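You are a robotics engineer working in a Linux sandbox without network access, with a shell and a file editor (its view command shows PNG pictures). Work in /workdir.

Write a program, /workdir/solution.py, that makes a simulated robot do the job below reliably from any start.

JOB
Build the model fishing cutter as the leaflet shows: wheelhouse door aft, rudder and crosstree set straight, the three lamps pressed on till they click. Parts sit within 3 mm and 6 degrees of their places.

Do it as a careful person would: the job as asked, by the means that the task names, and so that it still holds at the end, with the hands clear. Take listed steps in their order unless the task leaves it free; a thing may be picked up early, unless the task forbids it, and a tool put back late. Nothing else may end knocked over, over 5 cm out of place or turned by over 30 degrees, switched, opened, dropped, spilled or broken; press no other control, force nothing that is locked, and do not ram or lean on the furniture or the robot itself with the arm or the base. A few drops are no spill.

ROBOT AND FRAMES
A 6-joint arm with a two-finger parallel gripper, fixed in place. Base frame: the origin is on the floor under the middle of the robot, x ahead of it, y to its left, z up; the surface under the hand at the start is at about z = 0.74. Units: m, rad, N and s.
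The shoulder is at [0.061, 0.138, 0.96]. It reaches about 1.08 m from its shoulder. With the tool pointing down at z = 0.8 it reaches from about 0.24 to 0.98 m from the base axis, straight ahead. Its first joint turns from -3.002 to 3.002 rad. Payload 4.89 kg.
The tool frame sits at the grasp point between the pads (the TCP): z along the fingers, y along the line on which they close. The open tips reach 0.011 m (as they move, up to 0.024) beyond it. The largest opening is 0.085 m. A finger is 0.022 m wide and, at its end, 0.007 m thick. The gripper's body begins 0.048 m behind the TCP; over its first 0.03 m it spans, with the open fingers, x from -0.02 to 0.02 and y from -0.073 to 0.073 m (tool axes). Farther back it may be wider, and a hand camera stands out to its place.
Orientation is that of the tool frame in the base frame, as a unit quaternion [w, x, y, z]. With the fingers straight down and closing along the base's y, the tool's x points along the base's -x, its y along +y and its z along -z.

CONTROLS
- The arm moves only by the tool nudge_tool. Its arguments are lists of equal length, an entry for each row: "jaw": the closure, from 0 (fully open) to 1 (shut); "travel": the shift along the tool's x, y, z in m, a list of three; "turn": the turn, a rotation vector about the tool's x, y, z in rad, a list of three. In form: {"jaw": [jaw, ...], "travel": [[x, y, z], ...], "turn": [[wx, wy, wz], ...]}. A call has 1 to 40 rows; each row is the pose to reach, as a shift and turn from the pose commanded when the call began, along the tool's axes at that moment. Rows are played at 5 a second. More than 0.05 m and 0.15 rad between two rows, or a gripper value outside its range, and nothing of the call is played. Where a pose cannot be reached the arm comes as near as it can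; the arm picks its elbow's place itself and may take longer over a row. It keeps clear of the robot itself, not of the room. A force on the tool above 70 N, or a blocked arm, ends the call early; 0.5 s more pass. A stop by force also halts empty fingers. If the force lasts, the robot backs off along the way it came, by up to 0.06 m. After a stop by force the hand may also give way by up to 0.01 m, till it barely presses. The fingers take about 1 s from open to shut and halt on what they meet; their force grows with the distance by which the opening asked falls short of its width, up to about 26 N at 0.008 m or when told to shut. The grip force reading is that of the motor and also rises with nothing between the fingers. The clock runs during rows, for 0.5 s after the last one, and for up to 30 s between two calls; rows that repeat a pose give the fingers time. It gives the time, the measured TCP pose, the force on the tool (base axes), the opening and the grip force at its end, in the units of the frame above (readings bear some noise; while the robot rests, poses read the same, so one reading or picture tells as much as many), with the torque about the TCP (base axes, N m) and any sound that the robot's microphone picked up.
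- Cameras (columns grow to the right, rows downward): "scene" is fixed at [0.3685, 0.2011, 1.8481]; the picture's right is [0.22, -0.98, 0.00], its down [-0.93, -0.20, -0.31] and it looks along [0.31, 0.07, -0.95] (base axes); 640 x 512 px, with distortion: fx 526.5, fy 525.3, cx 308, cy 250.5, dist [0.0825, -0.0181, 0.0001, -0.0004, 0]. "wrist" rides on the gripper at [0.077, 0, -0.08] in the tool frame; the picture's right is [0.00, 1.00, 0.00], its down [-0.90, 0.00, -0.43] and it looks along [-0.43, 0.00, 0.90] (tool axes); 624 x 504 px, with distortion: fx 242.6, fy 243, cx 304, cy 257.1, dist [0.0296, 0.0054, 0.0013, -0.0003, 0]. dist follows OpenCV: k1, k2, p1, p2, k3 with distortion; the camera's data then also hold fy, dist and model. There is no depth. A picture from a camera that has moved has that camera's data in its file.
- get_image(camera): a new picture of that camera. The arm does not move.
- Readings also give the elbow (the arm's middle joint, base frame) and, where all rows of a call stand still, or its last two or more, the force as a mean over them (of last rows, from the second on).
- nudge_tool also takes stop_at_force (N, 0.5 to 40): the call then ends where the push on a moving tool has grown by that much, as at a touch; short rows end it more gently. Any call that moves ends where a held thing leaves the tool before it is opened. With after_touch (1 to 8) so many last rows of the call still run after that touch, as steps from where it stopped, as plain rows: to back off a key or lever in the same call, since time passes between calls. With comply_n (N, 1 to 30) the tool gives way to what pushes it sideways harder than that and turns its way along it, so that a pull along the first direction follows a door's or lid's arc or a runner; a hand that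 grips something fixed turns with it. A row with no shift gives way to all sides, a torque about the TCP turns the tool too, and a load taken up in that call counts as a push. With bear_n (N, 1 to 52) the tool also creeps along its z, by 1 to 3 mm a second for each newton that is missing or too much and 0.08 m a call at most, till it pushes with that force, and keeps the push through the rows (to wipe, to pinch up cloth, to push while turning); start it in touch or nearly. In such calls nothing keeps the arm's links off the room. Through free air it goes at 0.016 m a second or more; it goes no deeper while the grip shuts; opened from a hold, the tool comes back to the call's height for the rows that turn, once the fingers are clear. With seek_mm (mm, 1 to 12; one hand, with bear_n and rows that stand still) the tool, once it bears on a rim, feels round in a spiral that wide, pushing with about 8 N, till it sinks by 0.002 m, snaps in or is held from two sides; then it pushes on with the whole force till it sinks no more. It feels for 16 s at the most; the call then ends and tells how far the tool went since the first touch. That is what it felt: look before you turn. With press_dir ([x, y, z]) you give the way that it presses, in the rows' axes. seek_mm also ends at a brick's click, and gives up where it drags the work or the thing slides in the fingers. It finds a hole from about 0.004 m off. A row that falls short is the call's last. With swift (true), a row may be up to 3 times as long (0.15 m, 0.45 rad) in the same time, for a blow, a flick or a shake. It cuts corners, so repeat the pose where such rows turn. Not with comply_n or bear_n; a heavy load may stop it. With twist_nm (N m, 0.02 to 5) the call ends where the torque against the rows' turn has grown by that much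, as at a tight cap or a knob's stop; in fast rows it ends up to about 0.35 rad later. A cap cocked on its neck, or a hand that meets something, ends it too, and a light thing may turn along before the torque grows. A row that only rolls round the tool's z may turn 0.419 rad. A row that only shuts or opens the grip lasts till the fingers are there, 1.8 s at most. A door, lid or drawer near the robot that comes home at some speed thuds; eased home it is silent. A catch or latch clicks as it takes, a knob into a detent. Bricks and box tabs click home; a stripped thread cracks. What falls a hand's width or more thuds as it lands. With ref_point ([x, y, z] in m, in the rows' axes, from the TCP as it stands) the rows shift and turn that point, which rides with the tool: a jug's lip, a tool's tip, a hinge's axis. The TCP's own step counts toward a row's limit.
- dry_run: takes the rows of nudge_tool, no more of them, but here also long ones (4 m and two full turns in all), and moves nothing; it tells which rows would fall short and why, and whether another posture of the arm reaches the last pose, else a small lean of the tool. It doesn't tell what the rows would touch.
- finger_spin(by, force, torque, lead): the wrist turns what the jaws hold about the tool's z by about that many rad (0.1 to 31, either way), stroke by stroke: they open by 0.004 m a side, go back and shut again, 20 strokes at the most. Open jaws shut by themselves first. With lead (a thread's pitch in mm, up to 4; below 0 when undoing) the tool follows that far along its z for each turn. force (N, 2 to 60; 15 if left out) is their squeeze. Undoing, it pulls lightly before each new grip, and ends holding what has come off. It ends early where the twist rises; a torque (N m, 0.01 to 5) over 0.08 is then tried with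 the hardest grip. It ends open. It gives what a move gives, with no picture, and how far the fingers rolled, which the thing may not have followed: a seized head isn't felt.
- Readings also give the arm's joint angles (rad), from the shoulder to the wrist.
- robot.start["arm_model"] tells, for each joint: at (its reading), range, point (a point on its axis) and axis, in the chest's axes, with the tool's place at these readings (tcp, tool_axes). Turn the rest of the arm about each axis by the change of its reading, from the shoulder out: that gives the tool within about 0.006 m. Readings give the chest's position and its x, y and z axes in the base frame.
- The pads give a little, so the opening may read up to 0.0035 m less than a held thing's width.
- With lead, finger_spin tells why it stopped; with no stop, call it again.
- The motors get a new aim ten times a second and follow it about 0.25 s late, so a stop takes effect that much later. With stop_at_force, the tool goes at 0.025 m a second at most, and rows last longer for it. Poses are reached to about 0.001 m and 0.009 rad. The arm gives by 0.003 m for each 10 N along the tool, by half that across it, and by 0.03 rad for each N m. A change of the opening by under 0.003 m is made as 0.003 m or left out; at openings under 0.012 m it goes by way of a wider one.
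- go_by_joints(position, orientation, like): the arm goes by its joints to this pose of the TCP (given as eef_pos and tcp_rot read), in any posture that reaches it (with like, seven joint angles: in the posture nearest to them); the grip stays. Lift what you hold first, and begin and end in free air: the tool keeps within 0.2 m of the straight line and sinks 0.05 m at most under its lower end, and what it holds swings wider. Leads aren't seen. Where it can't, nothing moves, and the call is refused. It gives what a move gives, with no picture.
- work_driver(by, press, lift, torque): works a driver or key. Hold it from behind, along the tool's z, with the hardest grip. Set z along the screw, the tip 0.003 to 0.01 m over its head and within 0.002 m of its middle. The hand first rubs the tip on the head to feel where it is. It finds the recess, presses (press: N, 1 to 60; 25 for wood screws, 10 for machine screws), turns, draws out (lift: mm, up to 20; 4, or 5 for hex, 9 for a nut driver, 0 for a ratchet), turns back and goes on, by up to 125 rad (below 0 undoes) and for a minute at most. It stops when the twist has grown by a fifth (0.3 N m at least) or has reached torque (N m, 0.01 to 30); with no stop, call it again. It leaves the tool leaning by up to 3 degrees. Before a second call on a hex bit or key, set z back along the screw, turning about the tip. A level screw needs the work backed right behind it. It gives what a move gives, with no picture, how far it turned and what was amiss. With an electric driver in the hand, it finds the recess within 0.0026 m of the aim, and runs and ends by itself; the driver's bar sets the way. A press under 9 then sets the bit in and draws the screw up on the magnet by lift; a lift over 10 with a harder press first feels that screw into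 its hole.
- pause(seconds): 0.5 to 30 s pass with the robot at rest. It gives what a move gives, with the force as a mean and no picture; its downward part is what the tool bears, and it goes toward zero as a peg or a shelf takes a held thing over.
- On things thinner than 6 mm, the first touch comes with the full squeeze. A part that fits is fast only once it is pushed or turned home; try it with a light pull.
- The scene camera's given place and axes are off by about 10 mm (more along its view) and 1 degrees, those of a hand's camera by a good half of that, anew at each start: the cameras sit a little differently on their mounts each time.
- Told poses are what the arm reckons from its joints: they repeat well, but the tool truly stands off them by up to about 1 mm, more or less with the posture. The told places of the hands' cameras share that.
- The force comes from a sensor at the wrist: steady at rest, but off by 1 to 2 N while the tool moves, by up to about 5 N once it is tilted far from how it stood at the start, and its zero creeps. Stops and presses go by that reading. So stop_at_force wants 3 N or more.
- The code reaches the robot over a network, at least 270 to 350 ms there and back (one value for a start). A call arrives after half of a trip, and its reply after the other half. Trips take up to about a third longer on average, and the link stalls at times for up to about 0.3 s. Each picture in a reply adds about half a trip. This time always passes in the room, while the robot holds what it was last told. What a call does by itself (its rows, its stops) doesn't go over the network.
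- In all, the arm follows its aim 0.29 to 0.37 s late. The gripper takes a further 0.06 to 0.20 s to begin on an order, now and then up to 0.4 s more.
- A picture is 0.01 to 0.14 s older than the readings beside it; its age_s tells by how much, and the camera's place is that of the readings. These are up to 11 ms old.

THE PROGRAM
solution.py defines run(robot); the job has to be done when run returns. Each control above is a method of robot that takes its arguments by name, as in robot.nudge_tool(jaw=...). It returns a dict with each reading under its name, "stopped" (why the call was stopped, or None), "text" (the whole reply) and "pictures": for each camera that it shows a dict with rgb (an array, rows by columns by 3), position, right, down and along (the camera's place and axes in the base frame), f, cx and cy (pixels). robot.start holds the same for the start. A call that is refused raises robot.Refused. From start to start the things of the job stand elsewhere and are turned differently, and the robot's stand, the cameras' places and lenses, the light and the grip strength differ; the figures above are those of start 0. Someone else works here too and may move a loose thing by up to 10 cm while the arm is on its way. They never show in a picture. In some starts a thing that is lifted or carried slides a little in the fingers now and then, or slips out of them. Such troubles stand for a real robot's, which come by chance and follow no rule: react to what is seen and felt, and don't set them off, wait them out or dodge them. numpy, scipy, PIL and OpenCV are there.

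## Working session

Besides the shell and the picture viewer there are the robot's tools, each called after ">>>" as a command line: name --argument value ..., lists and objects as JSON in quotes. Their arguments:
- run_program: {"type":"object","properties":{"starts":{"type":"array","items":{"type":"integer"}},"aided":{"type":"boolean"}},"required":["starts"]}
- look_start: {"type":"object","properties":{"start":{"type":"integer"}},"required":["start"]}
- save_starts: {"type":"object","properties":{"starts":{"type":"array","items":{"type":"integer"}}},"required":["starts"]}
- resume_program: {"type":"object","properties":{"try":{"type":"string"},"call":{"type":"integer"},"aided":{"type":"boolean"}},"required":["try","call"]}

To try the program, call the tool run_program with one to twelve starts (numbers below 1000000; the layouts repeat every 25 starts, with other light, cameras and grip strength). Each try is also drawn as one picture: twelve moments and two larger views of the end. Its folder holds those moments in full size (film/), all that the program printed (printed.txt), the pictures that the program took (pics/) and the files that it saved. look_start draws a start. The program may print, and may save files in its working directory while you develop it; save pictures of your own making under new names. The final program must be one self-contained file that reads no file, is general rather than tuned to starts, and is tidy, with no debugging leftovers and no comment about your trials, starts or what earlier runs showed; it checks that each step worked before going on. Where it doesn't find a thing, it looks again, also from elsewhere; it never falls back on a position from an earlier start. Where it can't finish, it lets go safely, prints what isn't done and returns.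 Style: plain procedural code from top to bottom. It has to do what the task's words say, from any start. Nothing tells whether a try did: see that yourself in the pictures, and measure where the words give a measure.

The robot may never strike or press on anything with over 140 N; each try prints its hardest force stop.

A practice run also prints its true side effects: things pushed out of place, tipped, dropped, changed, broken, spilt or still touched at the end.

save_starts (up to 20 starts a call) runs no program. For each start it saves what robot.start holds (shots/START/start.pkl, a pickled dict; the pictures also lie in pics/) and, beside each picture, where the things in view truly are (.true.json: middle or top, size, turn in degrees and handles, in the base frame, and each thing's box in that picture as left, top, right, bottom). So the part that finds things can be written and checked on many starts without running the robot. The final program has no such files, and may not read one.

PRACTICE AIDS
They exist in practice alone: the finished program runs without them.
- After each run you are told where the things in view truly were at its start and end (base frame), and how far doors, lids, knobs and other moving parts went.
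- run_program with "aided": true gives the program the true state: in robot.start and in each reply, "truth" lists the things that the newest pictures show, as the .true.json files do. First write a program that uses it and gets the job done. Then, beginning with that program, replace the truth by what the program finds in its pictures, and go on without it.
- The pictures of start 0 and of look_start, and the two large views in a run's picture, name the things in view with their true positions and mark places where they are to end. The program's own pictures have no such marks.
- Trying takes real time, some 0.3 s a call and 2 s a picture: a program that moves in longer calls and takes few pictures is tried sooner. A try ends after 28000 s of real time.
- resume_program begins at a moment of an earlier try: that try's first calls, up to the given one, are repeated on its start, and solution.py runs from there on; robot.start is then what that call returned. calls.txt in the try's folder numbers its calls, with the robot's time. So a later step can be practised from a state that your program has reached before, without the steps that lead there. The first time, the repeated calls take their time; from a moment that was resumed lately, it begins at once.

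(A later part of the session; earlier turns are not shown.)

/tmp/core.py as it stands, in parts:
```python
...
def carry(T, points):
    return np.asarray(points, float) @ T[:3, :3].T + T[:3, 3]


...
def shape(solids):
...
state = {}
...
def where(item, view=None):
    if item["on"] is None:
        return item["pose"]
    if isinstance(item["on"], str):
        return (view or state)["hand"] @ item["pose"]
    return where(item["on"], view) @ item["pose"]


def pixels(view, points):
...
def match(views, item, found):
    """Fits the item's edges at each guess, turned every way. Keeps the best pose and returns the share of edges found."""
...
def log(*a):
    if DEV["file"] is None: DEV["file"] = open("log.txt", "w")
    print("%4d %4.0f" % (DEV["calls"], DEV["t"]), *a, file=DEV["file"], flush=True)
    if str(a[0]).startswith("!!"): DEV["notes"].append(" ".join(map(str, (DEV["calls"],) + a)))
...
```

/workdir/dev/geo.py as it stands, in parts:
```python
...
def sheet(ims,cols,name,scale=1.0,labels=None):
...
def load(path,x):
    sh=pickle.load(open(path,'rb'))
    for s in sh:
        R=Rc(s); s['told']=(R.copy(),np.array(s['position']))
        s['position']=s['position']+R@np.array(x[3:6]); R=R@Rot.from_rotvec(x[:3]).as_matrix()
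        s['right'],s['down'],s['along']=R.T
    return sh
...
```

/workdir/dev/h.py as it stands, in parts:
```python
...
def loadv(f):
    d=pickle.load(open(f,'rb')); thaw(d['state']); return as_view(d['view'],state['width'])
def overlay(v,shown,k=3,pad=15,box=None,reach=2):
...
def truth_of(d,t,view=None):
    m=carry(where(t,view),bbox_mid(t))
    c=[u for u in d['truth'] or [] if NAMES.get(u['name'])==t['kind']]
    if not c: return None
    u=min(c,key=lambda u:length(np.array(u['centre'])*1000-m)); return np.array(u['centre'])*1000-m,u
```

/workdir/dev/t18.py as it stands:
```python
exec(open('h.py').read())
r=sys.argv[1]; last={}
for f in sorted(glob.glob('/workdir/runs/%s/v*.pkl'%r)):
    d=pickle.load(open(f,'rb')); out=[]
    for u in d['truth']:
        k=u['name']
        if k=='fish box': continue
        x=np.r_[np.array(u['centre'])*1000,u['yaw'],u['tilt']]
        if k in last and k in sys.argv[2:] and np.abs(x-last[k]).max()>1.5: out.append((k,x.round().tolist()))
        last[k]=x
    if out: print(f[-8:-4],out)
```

```bash
cd /workdir/dev; python lv.py 012_start0 335 420 f | cut -c1-200; python t18.py 012_start0 "main mast" crosstree "masthead lamp" "cutter hull" rudder | head -40
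```

```text
335  confirm yellow lamp 0.82 [-0.56 -0.59 0.48 1.01 -1.01 0.]
336  play 13 {'saf': 6} [-0.2 0. -0.2] [-2.4 0.2 -1.4] 29.2
337  play 4 [0.1 -0.1 -0.1] [-2.2 0.1 -1.4] 14.8
338  play 6 [-0.3 0.2 0.3] [-1.8 -0.1 -1.3] 14.8
338  go [534. 140. 803.] height 861 spare 2.0 [-5, -2]
339  play 28 [0.3 -0.1 0.2] [-0.1 -3.7 0.3] 14.8
340  play 8 {'saf': 5} [-0. -0.4 -0.1] [-0.1 -3.2 1.] 14.8
341  play 3 {'saf': 5} [0.9 -0.1 -0.3] [0.3 -3.2 0.5] 14.8
342  play 16 {'saf': 4} [-0.4 0.2 9.9] [0.3 -3.6 1.] 14.8 stopped in row 9: F
342  lowered [-0.39 0.32 -0.32]
343  play 4 [0. 0. 0.] [0.1 -3.6 0.7] 24.0
344  play 6 [-0.2 -0.3 -0.8] [0.4 -3.4 0.4] 24.0
345  confirm yellow lamp 0.9 [-0.68 1.16 0.05 0. 0. 0.18]
345 == yellow lamp attempt 1
345  off seat [273.24 -212.28 0. 0.] False
345  plan True ((0.23), 14.6, 'lean', ([0., 0.]), ([551.02, 135.61, 740.23, 0. , -0. , 30.18])) cpu 2140
345  go [551. 136. 822.] height 832 spare 3.3 [1, 20]
346  play 13 [-0.5 0.2 1.] [-0.4 0.1 -0.4] 30.0
347  confirm yellow lamp 0.94 [0.05 -0. 0.1 -0. -0. -0.12]
348  play 14 {'saf': 6} [0.5 -0.2 -0.1] [-0.7 -0.6 -0.1] 30.0
349  play 4 [0.1 0. 0.1] [-0.9 -0.5 0.] 14.8
350  play 6 [-0.3 0.3 0.5] [-0.9 -0.6 -0.9] 14.8
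350  go [658. 387. 1030.] height 928 spare 2.6 [-1, 20]
351  play 13 [0.7 0.7 -1.7] [-1.2 -0.9 -0.2] 14.8
352  play 7 {'saf': 5} [0.1 -0.7 -0.3] [-0.7 -0.2 -0.8] 14.8
353  base hull 0.9 [0.3 0.18 0.01 0. 0. -0.01]
353  carrier main mast 0.55 [96.31 0.12 82.46 0.21 0.64 59.96]
353  hover yellow lamp 0.62 [-0.4 0.3 -0.] [0.01 -0.43 -0.]
354  play 3 {'saf': 5} [0.2 0.1 0.9] [-0.5 -0.1 -0.2] 14.8
355  play 28 {'saf': 4} [0.8 0.1 20.3] [-0.5 -0.8 0.2] 14.8 stopped in row 12: F
355  lowered [0.79 0.14 9.72]
356  play 2 {'bear_n': 8, 'seek_mm': 2} [-0.9 0.9 -0.4] [-0.5 -0.8 9.3] 14.8
356  sought [0.28 1.01 9.32]
357  play 2 {'bear_n': 8, 'seek_mm': 4} [1. -0.8 0.2] [-0.7 -0.4 7.5] 14.8
357  sought [1.16 0.13 9.52]
358  play 4 [0. -0.2 -4.5] [-0.5 -0.3 -1.] 14.8
359  play 3 {'saf': 5} [-0.1 0.2 0.4] [-0.9 -0.2 -1.] 14.8
360  base hull 0.89 [-0.06 -0.09 0.12 0. 0. -0.]
360  carrier main mast 0.56 [96.47 0.18 82.44 0.44 1.29 59.97]
360  hover yellow lamp 0.55 [-0.4 0.3 -0.] [-0.03 -0.67 -0.]
361  play 3 {'saf': 5} [0.2 -0.4 0.1] [-0.4 -0.4 -0.8] 14.8
362  play 27 {'saf': 4} [-0.5 0.6 19.9] [-0.5 -0.3 0.6] 14.8 stopped in row 12: F
362  lowered [-0.55 0.61 9.46]
363  play 2 {'bear_n': 8, 'seek_mm': 2} [2. 0.4 -0.6] [-1.1 -0.8 8.] 14.8
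363  sought [1.55 0.76 8.86]
364  play 20 {'saf': 4} [0.5 -0.4 19.2] [-0.8 -0.4 0.9] 14.8 stopped in row 5: F
364  lowered [2.36 0.46 9.07]
365  play 2 {'bear_n': 8, 'seek_mm': 4} [0.6 0.3 0.1] [-0.4 -0.4 6.2] 14.8
365  sought [2.83 0.69 9.16]
366  play 4 [-0.8 -0.2 -3.4] [-0.4 -0.8 -0.7] 14.8
367  play 2 {'saf': 5} [0.1 -0.5 0.2] [-0.8 -0.2 -1.2] 14.8
368  base hull 0.89 [0.02 0.17 0.03 0. 0. -0.02]
368  carrier main mast 0.55 [96.86 0.36 82.45 0.57 1.51 59.95]
368  hover yellow lamp 0.57 [-0.6 0.3 -0.] [0. -0.57 0.]
369  play 3 {'saf': 5} [-0.2 0.2 -0.2] [-0.7 -0.3 0.1] 14.8
370  play 27 {'saf': 4} [0.1 -0.5 20.] [0. -0.6 0.5] 14.8 stopped in row 11: F
370  lowered [0.1 -0.52 9.32]
371  play 2 {'bear_n': 8, 'seek_mm': 2} [2. 0.5 -0.4] [-0.7 0.2 7.5] 14.8
371  sought [2.29 0.06 8.93]
372  play 20 {'saf': 4} [0.3 0.1 19.2] [-0.5 -0.5 1.] 14.8 stopped in row 5: F
372  lowered [2.52 0.16 9.13]
373  play 2 {'bear_n': 8, 'seek_mm': 4} [-0.3 -0.8 -0.2] [-1.2 -0.5 7.5] 14.8
373  sought [2.1 -0.72 8.92]
374  play 20 {'saf': 4} [0.4 0.3 19.2] [-0.7 -0.3 0.7] 14.8 stopped in row 5: F
374  lowered [2.49 -0.35 9.12]
375  play 4 [-1.3 -0.4 -0.7] [-1. -0.7 -0.4] 14.8
375  go [642. 105. 807.] height 897 spare 0.6 [8, -2]
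376  play 13 [0.2 -0.6 1.5] [-0.4 0.2 -0.4] 14.8
377  play 8 {'saf': 5} [0. 0.2 -0.3] [-0.7 0. -0.1] 14.8
378  play 3 {'saf': 5} [0. -0.1 0.4] [-0.5 -0.2 -0.5] 14.8
379  play 17 {'saf': 4} [0.2 0.1 10.4] [-0.5 0.1 -0.2] 14.8 stopped in row 9: F
379  lowered [0.14 0.06 -0.23]
380  play 4 [0. 0. 0.] [0. 0.2 -0.1] 24.0
381  play 7 [-0.4 -0.6 -0.1] [-0.4 0.1 -0.7] 24.0
382  confirm yellow lamp 0.9 [-0.21 0.36 0.09 0. 0. -0.31]
382 == yellow lamp attempt 2
382  off seat [282.12 -211.35 0.03 0.] False
382  plan True ((0.88), 14.6, 'lean', ([0., 2.]), ([641.82, 105.15, 740.27, 0. , 0. , 29.69])) cpu 2907
382  go [642. 105. 822.] height 822 spare 3.3 [20, 20]
383  play 3 [0.3 -0. -0.1] [-0.6 -0.3 -0.5] 30.0
384  confirm yellow lamp 0.83 [-0.22 0.04 0.09 0. 0. 0.05]
385  play 13 {'saf': 6} [-0.4 -0.3 0.4] [-0.7 -0.1 -0.2] 30.0
386  play 4 [0. 0. 0.1] [-0.5 -0.3 -0.5] 14.8
387  play 6 [-0.2 0. -0.5] [-0.2 -0.1 -0.9] 14.8
387  go [652. 386. 1031.] height 897 spare 2.2 [-2, 20]
388  play 13 [1.2 1.3 -1.2] [-0.8 -0.2 -0.5] 14.8
389  play 7 {'saf': 5} [0.4 0.4 0.5] [-1. -0.4 -0.6] 14.8
390  base hull 0.89 [0.08 -0.13 0.02 0. 0. -0.]
390  carrier main mast 0.54 [97.14 0.34 82.4 0.6 1.6 59.97]
390  hover yellow lamp 0.59 [-0.4 0.3 -0.] [0.02 -0.36 0.]
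391  play 3 {'saf': 5} [0. -0.3 0.2] [-0.6 -0.5 -0.7] 14.8
392  play 27 {'saf': 4} [-0.3 0.1 19.8] [-0.8 -0.6 -0.1] 14.8 stopped in row 11: F
392  lowered [-0.32 0.06 9.5]
393  play 2 {'bear_n': 8, 'seek_mm': 2} [-0.7 1.4 -0.3] [-0.4 -0.5 7.] 14.8
393  sought [-1. 1.37 9.19]
394  play 2 {'bear_n': 8, 'seek_mm': 4} [1.2 -0.2 0.1] [-0.7 -0.6 7.7] 14.8
394  sought [0.39 1.13 9.3]
395  play 4 [0.1 -0.3 -4.8] [-0.7 -0.4 -1.1] 14.8
396  play 3 {'saf': 5} [-0.7 -0.4 0.1] [-0.7 -0.4 -1.] 14.8
397  base hull 0.88 [-0.27 0.08 0.05 0. 0. 0.01]
397  carrier main mast 0.5 [97.33 0.44 82.43 0.65 1.86 59.97]
397  hover yellow lamp 0.59 [-0.4 0.2 -0.] [0.03 -0.38 0.]
398  play 3 {'saf': 5} [0.5 -0. 0.1] [-0.6 -0.2 -0.8] 14.8
399  play 27 {'saf': 4} [0.2 0.6 20.] [-0.4 -0.3 0.3] 14.8 stopped in row 12: F
399  lowered [0.24 0.56 9.56]
400  play 2 {'bear_n': 8, 'seek_mm': 2} [1.5 -0.1 -0.2] [-0.6 -0.4 7.2] 14.8
400  sought [1.97 0.79 9.38]
401  play 2 {'bear_n': 8, 'seek_mm': 4} [0.2 -1. -0.2] [0. -0.3 6.9] 14.8
401  sought [2.1 -0.26 9.17]
402  play 4 [-0.9 0.1 -4.6] [-0.8 -0.3 -0.9] 14.8
403  play 3 {'saf': 5} [0.3 -0.6 0.6] [-0.3 -0.4 -1.4] 14.8
404  base hull 0.88 [0.2 -0.17 0.06 0. 0. 0.02]
404  carrier main mast 0.58 [97.28 0.71 82.5 0.74 2.01 59.96]
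404  hover yellow lamp 0.59 [-0.5 0.2 -0.] [0.02 -0.37 0.]
405  play 3 {'saf': 5} [0.7 0.1 -0.3] [-0.7 -0.1 -0.8] 14.8
406  play 27 {'saf': 4} [-0.3 0.4 20.4] [-0.1 0. 0.] 14.8 stopped in row 11: F
406  lowered [-0.32 0.42 9.61]
407  play 2 {'bear_n': 8, 'seek_mm': 2} [-0.2 1.9 -0.3] [-0.6 -0.1 6.5] 14.8
407  sought [-0.39 2.31 9.31]
408  play 2 {'bear_n': 8, 'seek_mm': 4} [1.5 -0.8 -0.1] [-0.2 0.2 6.7] 14.8
408  sought [1.03 1.65 9.21]
409  play 4 [-0.8 0. -4.5] [-0.5 0. -1.3] 14.8
409  go [432. 344. 808.] height 1018 spare 2.0 [4, -2]
410  play 14 [0.5 -1.6 0.4] [-0.7 0.3 -1.] 14.8
411  play 8 {'saf': 5} [0.5 0.4 -0.1] [-0.2 -0.4 -1.] 14.8
412  play 3 {'saf': 5} [-0. -0.4 0.2] [-0.4 -0.1 -0.7] 14.8
413  play 17 {'saf': 4} [-0.1 0.3 11.3] [-0.4 -0.7 -0.7] 14.8 stopped in row 8: F
413  lowered [-0.1 0.25 0.55]
414  play 4 [0. 0. 0.] [-0.4 -0.5 -0.6] 24.0
415  play 7 [-0.2 -0.4 0.2] [0.3 0.1 -1.2] 24.0
416  confirm yellow lamp 0.92 [0.19 0.58 0.1 0. 0. -0.31]
416 == yellow lamp attempt 3
416  off seat [230.97 -204.51 0.04 0.] False
416  plan True ((0.52), 14.6, 'lean', ([0., 2.]), ([431.78, 345.4 , 740.28, 0. , 0. , 59.69])) cpu 3580
416  go [432. 345. 822.] height 822 spare 3.4 [20, 20]
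417  play 3 [-0. 0.4 -0.4] [-0.2 0.1 -0.9] 30.0
418  confirm yellow lamp 0.94 [-0.05 -0.1 0.1 0. 0. 0.27]
419  play 13 {'saf': 6} [0.5 -0. 0.] [0.1 -0.1 -0.7] 30.0
420  play 4 [0. 0. 0.2] [0.1 0.1 -0.9] 14.8
0044 [('rudder', [621.0, 761.0, 760.0, 57.0, 113.0])]
0063 [('rudder', [415.0, 721.0, 760.0, -45.0, 113.0])]
0077 [('rudder', [672.0, -307.0, 777.0, 90.0, 0.0])]
0087 [('rudder', [967.0, 368.0, 833.0, 176.0, 0.0])]
0092 [('rudder', [967.0, 366.0, 798.0, 176.0, 3.0])]
0301 [('main mast', [659.0, 387.0, 925.0, -124.0, 0.0])]
0306 [('main mast', [658.0, 386.0, 892.0, -124.0, 0.0])]
0328 [('crosstree', [657.0, 386.0, 975.0, -4.0, 0.0])]
0333 [('crosstree', [659.0, 386.0, 931.0, -3.0, 0.0])]
0360 [('main mast', [658.0, 386.0, 892.0, -122.0, 0.0])]
0368 [('main mast', [658.0, 386.0, 892.0, -120.0, 0.0]), ('crosstree', [659.0, 386.0, 931.0, 0.0, 0.0])]
0382 [('main mast', [659.0, 386.0, 892.0, -118.0, 0.0]), ('crosstree', [659.0, 386.0, 931.0, 2.0, 0.0])]
0397 [('crosstree', [659.0, 386.0, 931.0, 4.0, 0.0])]
0433 [('crosstree', [659.0, 386.0, 931.0, 3.0, 0.0])]
0442 [('main mast', [659.0, 386.0, 892.0, -115.0, 0.0]), ('crosstree', [659.0, 386.0, 931.0, 5.0, 0.0])]
0495 [('main mast', [658.0, 386.0, 892.0, -113.0, 0.0]), ('crosstree', [659.0, 386.0, 931.0, 7.0, 0.0])]
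0512 [('main mast', [658.0, 386.0, 892.0, -115.0, 0.0]), ('crosstree', [659.0, 386.0, 931.0, 5.0, 0.0])]
0521 [('main mast', [658.0, 386.0, 892.0, -113.0, 0.0]), ('crosstree', [658.0, 386.0, 931.0, 7.0, 0.0])]
0569 [('main mast', [658.0, 386.0, 892.0, -112.0, 0.0]), ('crosstree', [659.0, 386.0, 931.0, 8.0, 0.0])]
0584 [('main mast', [659.0, 386.0, 892.0, -109.0, 0.0]), ('crosstree', [659.0, 386.0, 931.0, 11.0, 0.0])]
0603 [('main mast', [658.0, 386.0, 892.0, -107.0, 0.0]), ('crosstree', [659.0, 386.0, 931.0, 13.0, 0.0])]
0652 [('main mast', [659.0, 386.0, 892.0, -104.0, 0.0]), ('crosstree', [659.0, 386.0, 931.0, 16.0, 0.0])]
0695 [('crosstree', [660.0, 387.0, 932.0, 16.0, 1.0])]
0738 [('main mast', [661.0, 387.0, 892.0, -100.0, 2.0]), ('crosstree', [662.0, 388.0, 932.0, 21.0, 2.0])]
```

```bash
cd /workdir/dev; cat > t24.py <<'E'
exec(open('h.py').read())
ims=[]
for a in sys.argv[1:]:
    r,n=a.split(':'); f='/workdir/runs/%s/v%04d.pkl'%(r,int(n)); d=pickle.load(open(f,'rb')); v=loadv(f); K=state['kit']; it=state['held']; m=K['main mast']
    for k in ('hull','main mast','crosstree','yellow lamp'):
        tr=truth_of(d,K[k],v)
        print(a,k,tr and (tr[0].round(1),tr[1]['tilt'],tr[1]['centre']))
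    c=pixels(v,carry(where(m,v),(0,0,125))).astype(int)
    box=(c[0]-60,c[1]-70,c[0]+60,min(c[1]+90,503)); k=4
    raw=cv2.resize(np.clip(v['rgb'][box[1]:box[3],box[0]:box[2]],0,255).astype(np.uint8),None,fx=k,fy=k,interpolation=cv2.INTER_CUBIC)
    im=overlay(v,[m,K['crosstree']]+([it] if it else []),k=k,box=box)
    for i in (raw,im): ims.append(np.pad(i,((0,640-i.shape[0]),(0,480-i.shape[1]),(0,0))))
sheet(ims,4,'a.png')
E
python t24.py 012_start0:353 012_start1:$(ls ../runs/012_start1/o*hover_yellow* | head -1 | sed 's/.*\/o\([0-9]*\)_.*/\1/') 012_start3:326 012_start8:415; for s in 1 5 10; do grep -A22 -m1 "carrier main mast.*" /dev/null; python lv.py 012_start$s 0 9999 | awk '/== yellow lamp attempt 1/{p=1} p' | head -22 | cut -c1-170; done
```

```text
012_start0:353 hull (array([ 1.4, -0.9, -0.6]), 0, [0.755, 0.38, 0.821])
012_start0:353 main mast (array([ 0.5, -1.2, -1. ]), 0, [0.658, 0.386, 0.892])
012_start0:353 crosstree (array([ 1.5, -1.9, -2.7]), 0, [0.659, 0.386, 0.931])
012_start0:353 yellow lamp None
012_start1:0312 hull (array([-0.6, -1.6, -0.9]), 0, [0.538, -0.611, 0.821])
012_start1:0312 main mast (array([-1.8, -2.7, -1.4]), 0, [0.469, -0.678, 0.892])
012_start1:0312 crosstree (array([-0.6, -1.8, -1.4]), 0, [0.47, -0.678, 0.931])
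012_start1:0312 yellow lamp None
012_start3:326 hull (array([-1.6, -0.2, -1.6]), 0, [0.47, -0.603, 0.821])
012_start3:326 main mast (array([-2.4, -0.6, -1.6]), 0, [0.402, -0.671, 0.892])
012_start3:326 crosstree (array([-2. , -0.4, -2.2]), 0, [0.403, -0.671, 0.931])
012_start3:326 yellow lamp None
012_start8:415 hull (array([ 0.2,  0.3, -0.6]), 0, [0.457, -0.637, 0.821])
012_start8:415 main mast (array([-0.2,  0.6, -1.3]), 0, [0.527, -0.572, 0.892])
012_start8:415 crosstree (array([-0.1,  0.3, -2.4]), 0, [0.527, -0.572, 0.931])
012_start8:415 yellow lamp None
304 == yellow lamp attempt 1
304  plan True ((0.22), 14.6, 'lean', ([0., 0.]), ([328.8 , -508.12, 740.78, 0. , -0. , -30.12])) cpu 1703
306  confirm yellow lamp 0.98 [0.69 -0.42 0.11 -0. -0. -0.36]
312  carrier main mast 0.42 [95.21 -0.38 82.6 0.15 0.02 -44.84]
312  hover yellow lamp 0.88 [-0.3 0.1 -0.1] [-0.09 -0.51 -0.]
314  play 27 {'saf': 4} [-0.2 -0.2 11.2] [0.2 0. 1.] 14.7 stopped in row 21: F
314  lowered [-0.22 -0.18 0.93]
315  play 10 {'saf': 11} [0.2 -0.3 8.4] [0.6 0.4 1.8] 14.7 stopped in row 9: F
315  pushed 11 [-0.02 -0.48 0.83]
316  play 13 {'saf': 16} [0.3 -0. 9.7] [0.1 0.3 1.9] 14.7 stopped in row 13: F ['heard: snap'] snap
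316  pushed 16 [0.27 -0.71 -0.47] snap
319  confirm yellow lamp 0.92 [0.33 -0. 1.2 0.09 -0.2 0.01]
319 == yellow lamp attempt 2
319  off seat [0.33 1.2 0. 0.] True
337  inspect casing 4 0.72 [0.25 -0.03 0.01 0.]
337  inspect rudder 4 0.88 [0.53 0.52 0.05 0.04]
337  inspect wheelhouse 1 0.89 [0.35 0.14 0.03 0.]
337  inspect funnel 4 0.86 [0.63 -0.21 0.01 0.]
337  inspect roof 4 0.77 [0.54 0.27 0.01 0.]
337  inspect green lamp 4 0.73 [0.08 0.4 0.01 0.]
337  inspect red lamp 4 0.9 [0.09 0.56 0. 0.]
337  inspect hatch 4 0.71 [0.87 0.77 0.02 0.]
307 == yellow lamp attempt 1
307  plan True ((0.22), 14.6, 'lean', ([0., 0.]), ([220.9 , -601.87, 739.86, -0. , -0. , -44.95])) cpu 1865
309  confirm yellow lamp 1.0 [0.19 0.06 0.1 -0. 0. -0.12]
315  carrier main mast 0.57 [95.29 -0.14 82.03 0.22 -0.04 -14.75]
315  hover yellow lamp 0.78 [-0.2 0.1 0.] [0.02 -0.29 0.]
317  play 27 {'saf': 4} [-0. 0.3 11.9] [0.5 0.2 0.8] 14.8 stopped in row 20: F
317  lowered [-0.01 0.3 1.27]
318  play 10 {'saf': 11} [-0.7 -0.7 8.5] [0.8 0.9 1.5] 14.8 stopped in row 9: F
318  pushed 11 [-0.69 -0.57 1.27]
319  play 13 {'saf': 16} [0.2 0.2 9.8] [-0.5 -0.4 1.5] 14.8 stopped in row 12: F ['heard: snap'] snap
319  pushed 16 [-0.53 -0.11 0.07] snap
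322  confirm yellow lamp 0.94 [0.02 0.28 1.03 0.23 -0.53 0.12]
322 == yellow lamp attempt 2
322  off seat [0.28 1.03 0.01 0.] True
341  inspect casing 4 0.77 [0.7 -0.14 0.01 0.]
341  inspect rudder 4 0.92 [0.19 0.92 0.05 0.03]
341  inspect wheelhouse 1 0.95 [0.5 0.18 0.02 0.01]
341  inspect funnel 4 0.84 [0.35 0.02 0. 0.]
341  inspect roof 4 0.81 [0.97 0.16 0.01 0.03]
341  inspect green lamp 4 0.78 [0.46 0.33 0. 0.]
341  inspect red lamp 4 0.87 [0.17 0.3 0.01 0.]
341  inspect hatch 4 0.8 [0.66 1.02 0.01 0.]
322 == yellow lamp attempt 1
322  plan True ((0.22), 14.6, 'lean', ([0., 0.]), ([159.33, -637.27, 739.98, -0. , -0. , -44.92])) cpu 1923
324  confirm yellow lamp 0.91 [-0.44 0.68 0.1 -0. -0. 0.05]
330  carrier main mast 0.47 [94.91 -0.08 82.25 -0.14 -0.03 -44.83]
330  hover yellow lamp 0.84 [-0.5 0.3 0.1] [0.02 -0.51 -0.]
332  play 27 {'saf': 4} [0.3 0.5 21.3] [-0.3 0.2 1.7] 14.8 stopped in row 11: F
332  lowered [0.26 0.49 10.42]
333  play 2 {'bear_n': 8, 'seek_mm': 2} [1.5 -1.6 -0.4] [-0.2 -0.3 8.1] 14.8
333  sought [1.74 -1.43 10.02]
334  play 2 {'bear_n': 8, 'seek_mm': 4} [0.3 -0.9 -0.1] [-0.3 -0.3 10.5] 14.8
334  sought [2.08 -2.19 9.92]
337  carrier main mast 0.49 [95.25 -0.75 82.19 0.14 -0.02 -44.82]
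337  hover yellow lamp 0.84 [-0.5 0.3 0.1] [0.02 -0.61 0.]
339  play 27 {'saf': 4} [-0.4 -0.6 11.7] [-0.5 0.3 1.8] 14.8 stopped in row 21: F
339  lowered [-0.38 -0.66 0.84]
340  play 10 {'saf': 11} [-0.2 -0.3 8.4] [-0.3 0.4 2.7] 14.8 stopped in row 9: F
340  pushed 11 [-0.36 -0.89 0.75]
341  play 13 {'saf': 16} [0.1 0.4 9.7] [0. -0.2 2.8] 14.8 stopped in row 13: F ['heard: snap'] snap
341  pushed 16 [-0.24 -0.67 -0.55] snap
344  confirm yellow lamp 0.91 [0.3 -0.36 1.24 0.09 -0.59 0.03]
344 == yellow lamp attempt 2
344  off seat [0.47 1.24 0.01 0.] True
```

View /workdir/v/a.png

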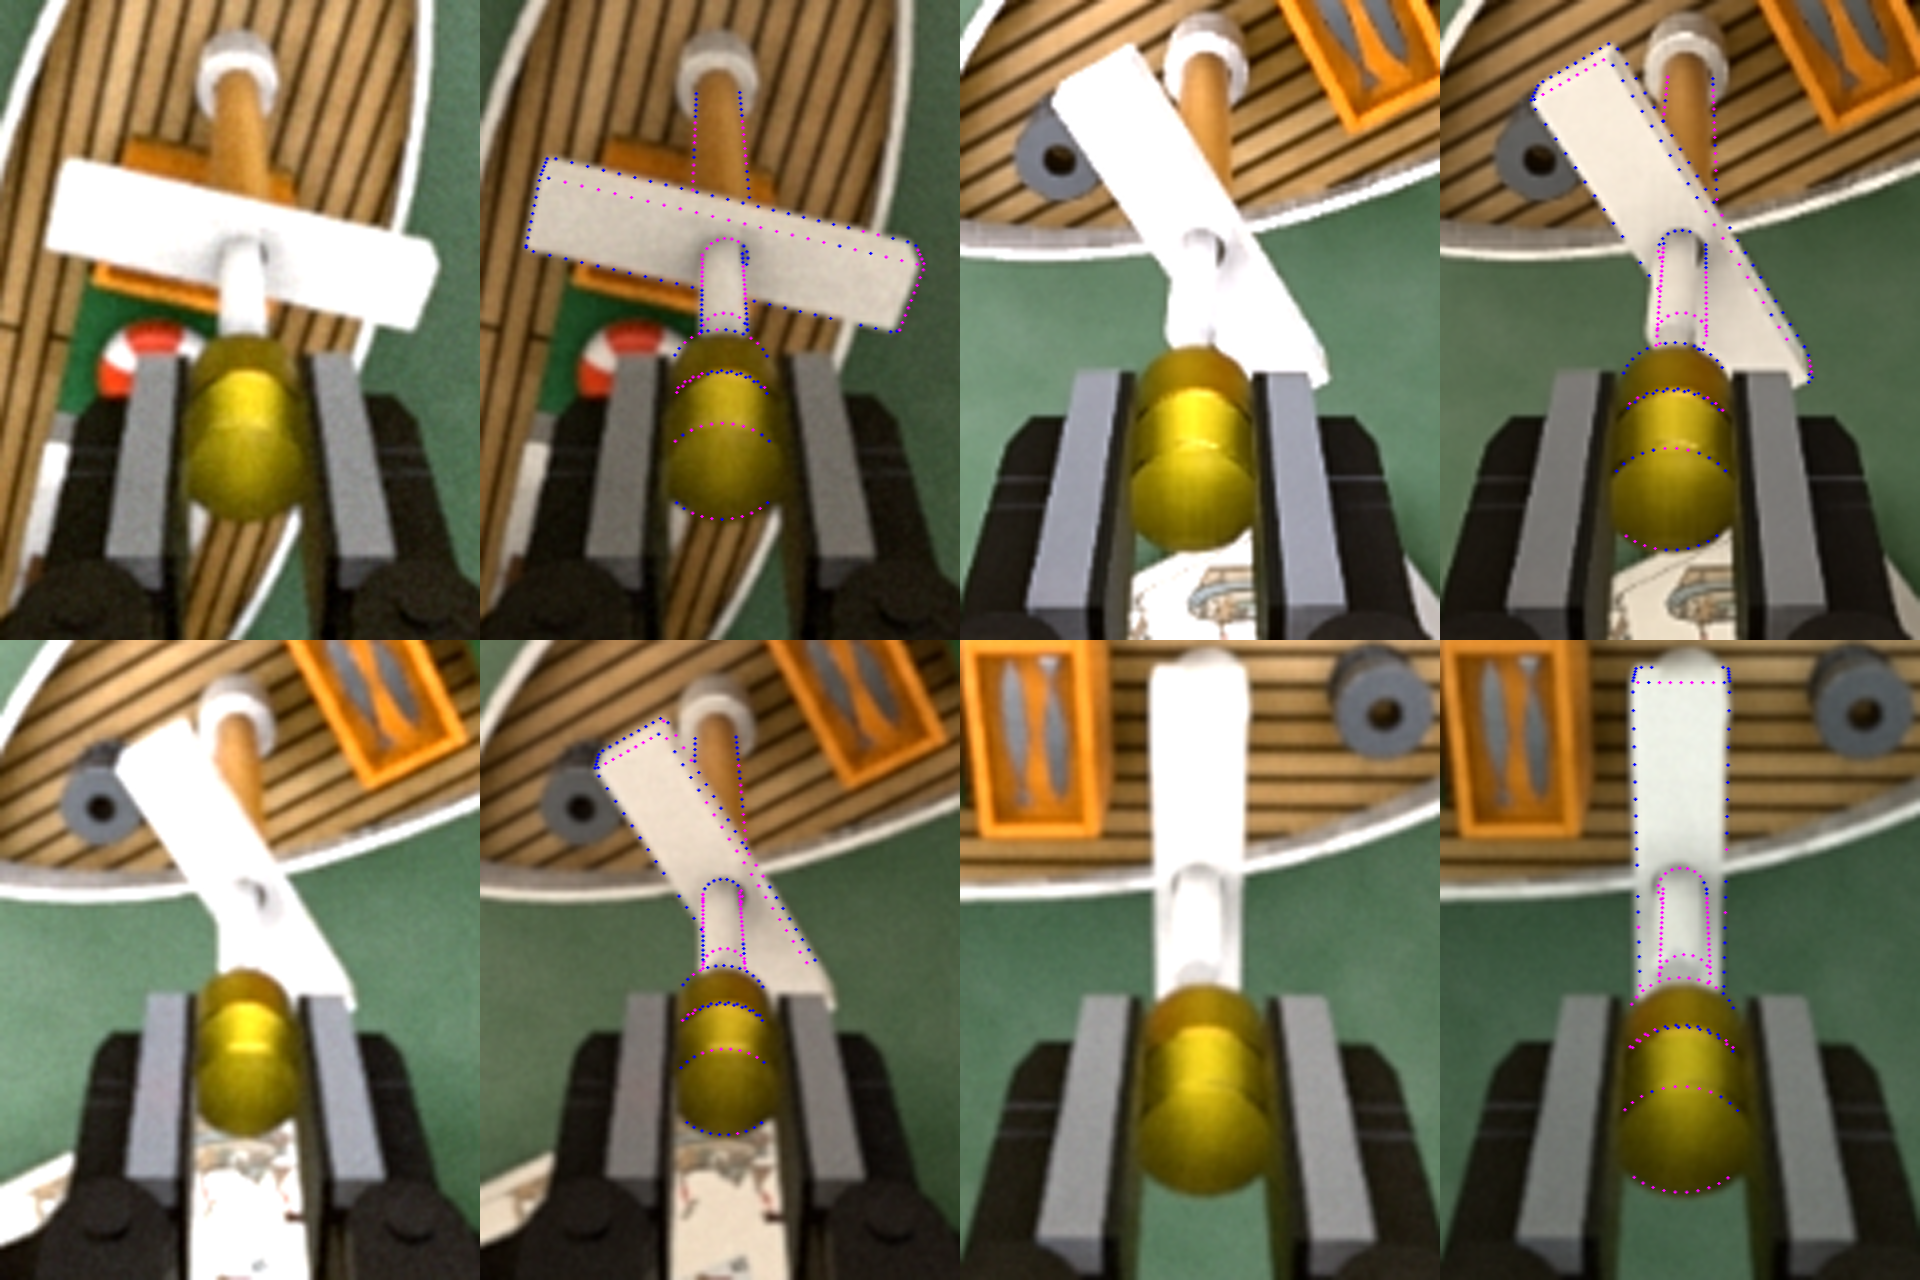

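```bash
cd /workdir/dev; cat > st.py <<'E'
import sys,re,collections
res=collections.OrderedDict()
for r in sys.argv[1:]:
    kind=None; seq=[]; key=None
    for l in open('/workdir/runs/%s/log.txt'%r):
        b=l[10:].strip()
        m=re.match(r'== (.*) attempt (\d+)',b)
        if m:
            if m[2]=='0': kind=m[1]; key=res.setdefault(kind,collections.OrderedDict()).setdefault(r,[])
            key.append('|')
        elif key is None: continue
        elif b.startswith('hover'): key.append('H')
        elif b.startswith(('lowered','sought','tapped')): key.append(b[0]+'%.0f'%float(re.findall(r'-?\d+\.?\d*',b)[-1]))
        elif b.startswith('pushed'): key.append('p'+b.split()[1]+('*' if 'snap' in b else ''))
        elif b.startswith('pressed'): key.append('P'+('*' if 'snap' in b else ''))
        elif b.startswith('!!'): key.append('!'+b.split('mishap:')[1].strip().split()[-1])
for k,v in res.items():
    print(k)
    for r,s in v.items(): print('   ',r[-7:],' '.join(s)[:110])
E
python st.py 012_start0 012_start1 012_start3 012_start5 012_start8 012_start10; python t18.py 012_start3 rudder "danish flag" "mizzen mast" | head -20;  python t18.py 012_start8 rudder "danish flag" "mizzen mast" "cutter hull" | head -30
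```

```text
casing
    _start0 | H l-1 |
    _start1 | H l-0 |
    _start3 | !out | H l-0 |
    _start5 | !was | H l-1 |
    _start8 | H l80 s74 l74 s64 l64 H l75 s71 l72 s63 l63 H l73 s68 l68 s64 l63 l13 | H l78 s1 |
    start10 | l-0 | H l-0 |
rudder
    _start0 | !out | l0 | l0 | H l0 |
    _start1 | H l-0 |
    _start3 | H l21 s0 |
    _start5 | H l-1 |
    _start8 | H l53 s-1 |
    start10 | H l0 |
wheelhouse
    _start0 | !shifted | H l-0 |
    _start1 | !was | H l-0 |
    _start3 | !wheelhouse | H l-0 |
    _start5 | H l0 |
    _start8 | !was | H l-1 |
    start10 | H l0 |
funnel
    _start0 | H l-0 |
    _start1 | H l-0 |
    _start3 | H l17 s-1 |
    _start5 | H l-0 |
    _start8 | H l-1 |
    start10 | H l-1 |
roof
    _start0 | H l-0 |
    _start1 | H l-0 |
    _start3 | H l19 s-0 |
    _start5 | H l19 s-0 |
    _start8 | H l-0 |
    start10 | H l0 |
green lamp
    _start0 | l-1 | l0 | H l9 s1 p11* |
    _start1 | l0 | l-0 | H l2 p11 p16* |
    _start3 | l-1 | H l1 p11 p16* |
    _start5 | l0 | l-0 | H l1 p11 p16* |
    _start8 | l-0 | H l2 p11 p16* |
    start10 | l0 | l-0 | H l1 p11 p16* |
red lamp
    _start0 | l0 | l0 | H l11 s3 p11 p16* |
    _start1 | l0 | H l2 p11 p16* |
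    _start3 | l-2 | H l2 p11 p16* |
    _start5 | l-0 | H l13 s4 p11 p16* |
    _start8 | !blocked | l2 | l-0 | H l2 p11 p16* |
    start10 | l1 | H l10 s2 p11 p16* |
hatch
    _start0 | H l-0 |
    _start1 | H l-0 |
    _start3 | H l1 |
    _start5 | H l0 |
    _start8 | !out | H l-0 |
    start10 | H l0 |
box
    _start0 | H l0 | | H l-1 |
    _start1 | H l-0 | | H l-0 |
    _start3 | H l-1 | | H l-1 |
    _start5 | H l-0 | | H l0 |
    _start8 | H l-0 | | H l-0 |
    start10 | H l-1 | | H l-1 |
capstan
    _start0 | H l-1 |
    _start1 | H l0 |
    _start3 | H l-0 |
    _start5 | H l0 |
    _start8 | H l15 s-1 |
    start10 | H l0 |
lifebuoy
    _start0 | H l1 |
    _start1 | H l1 |
    _start3 | H l1 |
    _start5 | H l1 |
    _start8 | H l1 |
    start10 | H l1 |
mizzen mast
    _start0 | H l-0 |
    _start1 | H l20 s-1 |
    _start3 | H l21 s-0 |
    _start5 | H l-0 |
    _start8 | H l-1 |
    start10 | H l20 s-1 |
main mast
    _start0 | H l-1 |
    _start1 | H l1 |
    _start3 | H l0 |
    _start5 | H l-1 |
    _start8 | H l-0 |
    start10 | H l-0 |
flag
    _start0 | H l-1 |
    _start1 | H l-3 |
    _start3 | H l-1 |
    _start5 | H l-2 | | l-2 |
    _start8 | H l16 s15 l12 s-5 | l-1 |
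    start10 | H l16 s15 l16 s-3 | l-1 | | l-1 |
crosstree
    _start0 | H l0 |
    _start1 | H l-0 |
    _start3 | H l-0 |
    _start5 | H l-0 |
    _start8 | H l-0 |
    start10 | H l-0 |
yellow lamp
    _start0 | l-0 | H l10 s9 s10 H l9 s9 l9 s9 H l9 s9 l9 s9 l9 l-0 | H l10 s9 s9 H l10 s9 s9 H l10 s9 s9 l1 | H l9 s9 l9 
    _start1 | l-0 | H l1 p11 p16* |
    _start3 | l-1 | H l11 s11 s11 H l11 s10 s10 H l11 s10 s10 l0 | H l11 s11 s10 H l11 s11 s11 H l11 s10 s10 l0 | H l11 s1
    _start5 | l-0 | H l1 p11 p16* |
    _start8 | l-1 | H l10 s10 s10 H l10 s9 s9 H l10 s9 s9 l-0 | H l9 s9 s9 l9 H l9 s9 l9 s9 l9 H l9 s8 l9 s9 l9 l-0 | H l1
    start10 | l0 | H l10 s10 s10 H l1 p11 p16* |
0062 [('rudder', [620.0, -452.0, 832.0, -134.0, 0.0])]
0068 [('rudder', [619.0, -451.0, 798.0, -134.0, 3.0])]
0256 [('mizzen mast', [602.0, -472.0, 923.0, -137.0, 0.0])]
0262 [('mizzen mast', [602.0, -471.0, 891.0, -136.0, 1.0])]
0285 [('danish flag', [590.0, -481.0, 987.0, -135.0, 1.0])]
0291 [('danish flag', [595.0, -479.0, 957.0, -137.0, 3.0])]
0333 [('danish flag', [595.0, -478.0, 956.0, -137.0, 5.0])]
0340 [('danish flag', [595.0, -478.0, 956.0, -137.0, 7.0])]
0103 [('rudder', [301.0, -782.0, 853.0, 43.0, 2.0])]
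0109 [('rudder', [300.0, -782.0, 798.0, 43.0, 3.0])]
0251 [('rudder', [303.0, -785.0, 798.0, 54.0, 3.0])]
0335 [('mizzen mast', [321.0, -761.0, 924.0, 41.0, 1.0]), ('danish flag', [715.0, -362.0, 782.0, -158.0, 4.0])]
0340 [('mizzen mast', [319.0, -764.0, 890.0, 42.0, 2.0])]
0363 [('danish flag', [330.0, -754.0, 987.0, 42.0, 0.0])]
0372 [('danish flag', [324.0, -753.0, 956.0, 31.0, 5.0])]
0382 [('danish flag', [327.0, -757.0, 957.0, 44.0, 3.0])]
0422 [('danish flag', [327.0, -757.0, 956.0, 44.0, 5.0])]
0429 [('danish flag', [327.0, -757.0, 956.0, 44.0, 7.0])]
```

```bash
cd /workdir/dev; python lv.py 012_start8 20 112 | cut -c1-190; python t18.py 012_start8 "engine casing" "cutter hull" "fish hatch"| head -30
```

```text
22  calibrate 0.36 [-0. -5.]
22  calibrate 0.69 [-0. -3.]
22  hull [456.62 -637.79 740.54 0. 0. 42.7] camera [0.07 -0.64 9.95 0.24 -0.53 -0.21] [1.33 1.29 1.33]
22  locate leaflet 0.99 [264. -1046.51 740.54 0. 0. 130.88]
22  locate rack 0.76 [737.76 -472.49 740.54 -0. -0. -158.3]
22  locate casing 0.9 [291.35 -880.51 740.54 -0. -0. -145.7]
22  locate roof 0.93 [219.33 -622.45 740.54 0. 0. 149.88]
22  locate hatch 0.76 [189.37 -841.48 740.54 0. 0. -89.55]
22  locate wheelhouse 0.87 [-11.92 -875.46 740.54 0. 0. 157.12]
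22  locate crosstree 0.79 [168.26 -731.32 740.54 -0. -0. -143.31]
22  locate box 0.94 [448.85 -829.51 740.54 0. 0. 76.24]
22  locate box 0.88 [134.35 -785.53 740.54 0. 0. -47.76]
22  locate funnel 0.94 [684.62 -553.03 740.54 -0. -0. -94.04]
22  locate lifebuoy 0.89 [444.43 -309.86 740.54 -0. -0. -133.69]
22  locate capstan 0.84 [487.73 -366.08 740.54 0. 0. 31.84]
22  locate green lamp 0.76 [304.91 -464.18 747.59 99.14 -56.2 -109.84]
22  locate red lamp 0.8 [221.76 -545.25 747.59 97.75 -63.65 -114.13]
22  locate yellow lamp 0.75 [356.8 -544.03 747.59 95.35 -73.59 -119.46]
22 == casing attempt 0
22  plan True ((10.13), 8, 'lean', ([8., 8.]), ([291.35, -880.51, 740.54, -0. , -0. , -145.7])) cpu 281
25  confirm casing 0.98 [0.33 0.14 0.03 0. 0. -0.12]
32  hover casing 0.38 [-1.4 0.2 -0.8] [-0.59 -0.1 0.6]
34  play 40 {'saf': 4} [1.2 1. 81.9] [0.8 1.1 1.3] 7.6 stopped in row 9: F
34  lowered [1.17 0.99 80.44]
35  play 2 {'bear_n': 8, 'seek_mm': 2} [2.1 1.5 -8.4] [0.1 1.4 1.1] 8.0 stopped in row 2: it sank and bears again, or is held from two sides
35  sought [0.15 1.01 74.39]
36  play 38 {'saf': 4} [0.2 0.3 84.2] [0.5 1.3 0.9] 8.0 stopped in row 4: F
36  lowered [0.16 1.24 74.23]
37  play 2 {'bear_n': 8, 'seek_mm': 4} [4.2 4.9 -15.7] [0.8 0.6 1.4] 8.0 stopped in row 2: it sank and bears again, or is held from two sides
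37  sought [-0.5 2.94 63.64]
38  play 33 {'saf': 4} [0. 0.2 74.6] [-0.9 2.2 1.5] 8.0 stopped in row 4: F
38  lowered [-0.5 3.14 63.74]
41  hover casing 0.11 [0.2 0.1 0.3] [-0.24 0.4 0.08]
43  play 40 {'saf': 4} [0. -0.3 79.] [0. 0.8 0.9] 8.0 stopped in row 14: F
43  lowered [0.05 -0.29 74.58]
44  play 2 {'bear_n': 8, 'seek_mm': 2} [1.3 -0.7 -3.7] [5.6 8.4 10.1] 8.4
44  sought [-0.41 0.76 71.06]
45  play 35 {'saf': 4} [-0.3 -0.2 82.1] [1.7 3. 3.3] 8.0 stopped in row 4: F
45  lowered [-0.9 0.51 71.79]
46  play 2 {'bear_n': 8, 'seek_mm': 4} [4.8 0.4 -9.6] [0.1 2.1 4.] 8.0 stopped in row 2: it sank and bears again, or is held from two sides
46  sought [2.56 1.34 62.76]
47  play 34 {'saf': 4} [0. 0.1 73.1] [0.7 3.1 1.3] 8.0 stopped in row 4: F
47  lowered [2.37 1.52 62.93]
50  hover casing 0.14 [-0.2 -0. -0.1] [0.03 -0.01 0.12]
52  play 40 {'saf': 4} [0.7 0.1 77.4] [-0.1 0.9 0.2] 7.6 stopped in row 15: F
52  lowered [0.68 0.17 73.23]
53  play 2 {'bear_n': 8, 'seek_mm': 2} [3.9 3.1 -10.1] [-0.6 2. 2.3] 8.0 stopped in row 2: it sank and bears again, or is held from two sides
53  sought [-2.6 2.04 68.06]
54  play 35 {'saf': 4} [0.1 0.2 78.6] [-0.6 2.2 2.2] 8.0 stopped in row 4: F
54  lowered [-2.45 2.32 67.59]
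55  play 2 {'bear_n': 8, 'seek_mm': 4} [3.2 -0.1 -5.4] [-0.3 2.3 2.5] 8.0 stopped in row 2: it sank and bears again, or is held from two sides
55  sought [-2.36 3.65 63.91]
56  play 33 {'saf': 4} [0.8 0.5 73.5] [1.7 3.1 1.4] 8.0 stopped in row 4: F
56  lowered [-1.5 4.21 62.83]
60  play 8 {'saf': 5} [0.3 0.1 3.2] [1.5 -0.5 1.] 8.0 stopped in row 8: F
61  play 4 {'saf': 5} [0.3 0.2 8.1] [0.9 -0.2 1.1] 8.0 stopped in row 3: F
62  play 20 {'saf': 4} [0.4 0.5 23.8] [1. 0. 0.7] 8.0 stopped in row 4: F
62  lowered [0.3 0.51 13.07]
65  play 26 {'saf': 4} [0.2 0.1 20.2] [0.3 0.1 1.5] 8.0 stopped in row 17: F
67 == casing attempt 1
77  locate casing 0.84 [647.43 -66.53 740.54 0. 0. -68.43]
77  plan True ((1.69), 56, 'lean', ([0., 0.]), ([647.43, -66.53, 740.54, 0. , 0. , -68.43])) cpu 617
79  confirm casing 0.72 [-0.24 -0.58 -0.08 0. 0. 0.07]
86  hover casing 0.37 [-0.9 0.3 10.4] [0.12 2.76 0.01]
88  play 40 {'saf': 4} [-0.8 -0.1 82.6] [-0.6 -0.4 -0.9] 56.0 stopped in row 10: F
88  lowered [-0.86 -0.02 78.11]
89  play 2 {'bear_n': 8, 'seek_mm': 2} [0.1 0.1 -77.5] [-0.9 -3.9 2.4] 56.0
89  sought [-0.82 -0.11 0.65]
92  confirm casing 0.99 [0.1 0.64 -0.11 -0.05 -0.04 -0.19]
92 == casing attempt 2
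92  off seat [0.64 -0.11 0. 0.] False
92 == rudder attempt 0
92  plan True ((0.73), 11.6, 'lean', ([3., 0.]), ([675.01, -314.11, 811.54, -3.56, -0.69, -158.11])) cpu 708
95  base rack 0.64 [0.71 0.31 0.13 0. 0. 0.05]
95  confirm rudder 1.0 [-0.29 -0.23 -0.14 0.63 -0.11 0.43]
102  play 8 {'saf': 5} [0.7 -0.1 22.1] [0.4 -0.1 1.6] 12.0 stopped in row 3: F
103  hover rudder 0.52 [-0.2 0. 2.7] [-0.02 0.33 0.04]
104  play 10 {'saf': 5} [0.3 -0.2 24.4] [0.3 -0.5 1.9] 12.0 stopped in row 3: F
105  play 37 {'saf': 4} [0.5 -0.2 63.5] [0.3 -0.1 1.6] 12.0 stopped in row 4: F
105  lowered [0.44 -0.24 53.42]
106  play 2 {'bear_n': 8, 'seek_mm': 2} [-1.3 -0.1 -54.1] [0.4 -0.9 2.] 12.0 stopped in row 2: it sank and bears again, or is held from two sides
106  sought [-0.87 -0.15 -0.65]
109  confirm rudder 0.88 [-0.92 0.65 -0.25 -0.26 -1.82 -0.12]
109 == rudder attempt 1
109  off seat [1.13 -0.25 0.03 0.] False
109 == wheelhouse attempt 0
109  plan True ((0.55), 49.5, 'lean', ([0., 0.]), ([-11.92, -875.46, 740.54, 0. , 0. , 157.12])) cpu 781
111  confirm wheelhouse 0.0 [-0. 0. 0. 0. 0. 0.]
111 !! mishap: the wheelhouse is not where it was
112 == wheelhouse attempt 1
0032 [('engine casing', [397.0, -691.0, 930.0, 39.0, 3.0])]
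0041 [('engine casing', [396.0, -693.0, 936.0, 39.0, 16.0])]
0050 [('engine casing', [395.0, -692.0, 939.0, 36.0, 21.0])]
0070 [('engine casing', [648.0, -66.0, 760.0, -68.0, 0.0])]
0086 [('engine casing', [396.0, -693.0, 923.0, 43.0, 6.0])]
0092 [('engine casing', [397.0, -692.0, 842.0, 43.0, 0.0])]
0251 [('fish hatch', [140.0, -725.0, 756.0, 67.0, 3.0])]
0266 [('fish hatch', [461.0, -632.0, 855.0, 43.0, 3.0])]
0271 [('fish hatch', [462.0, -633.0, 842.0, 43.0, 0.0])]
```

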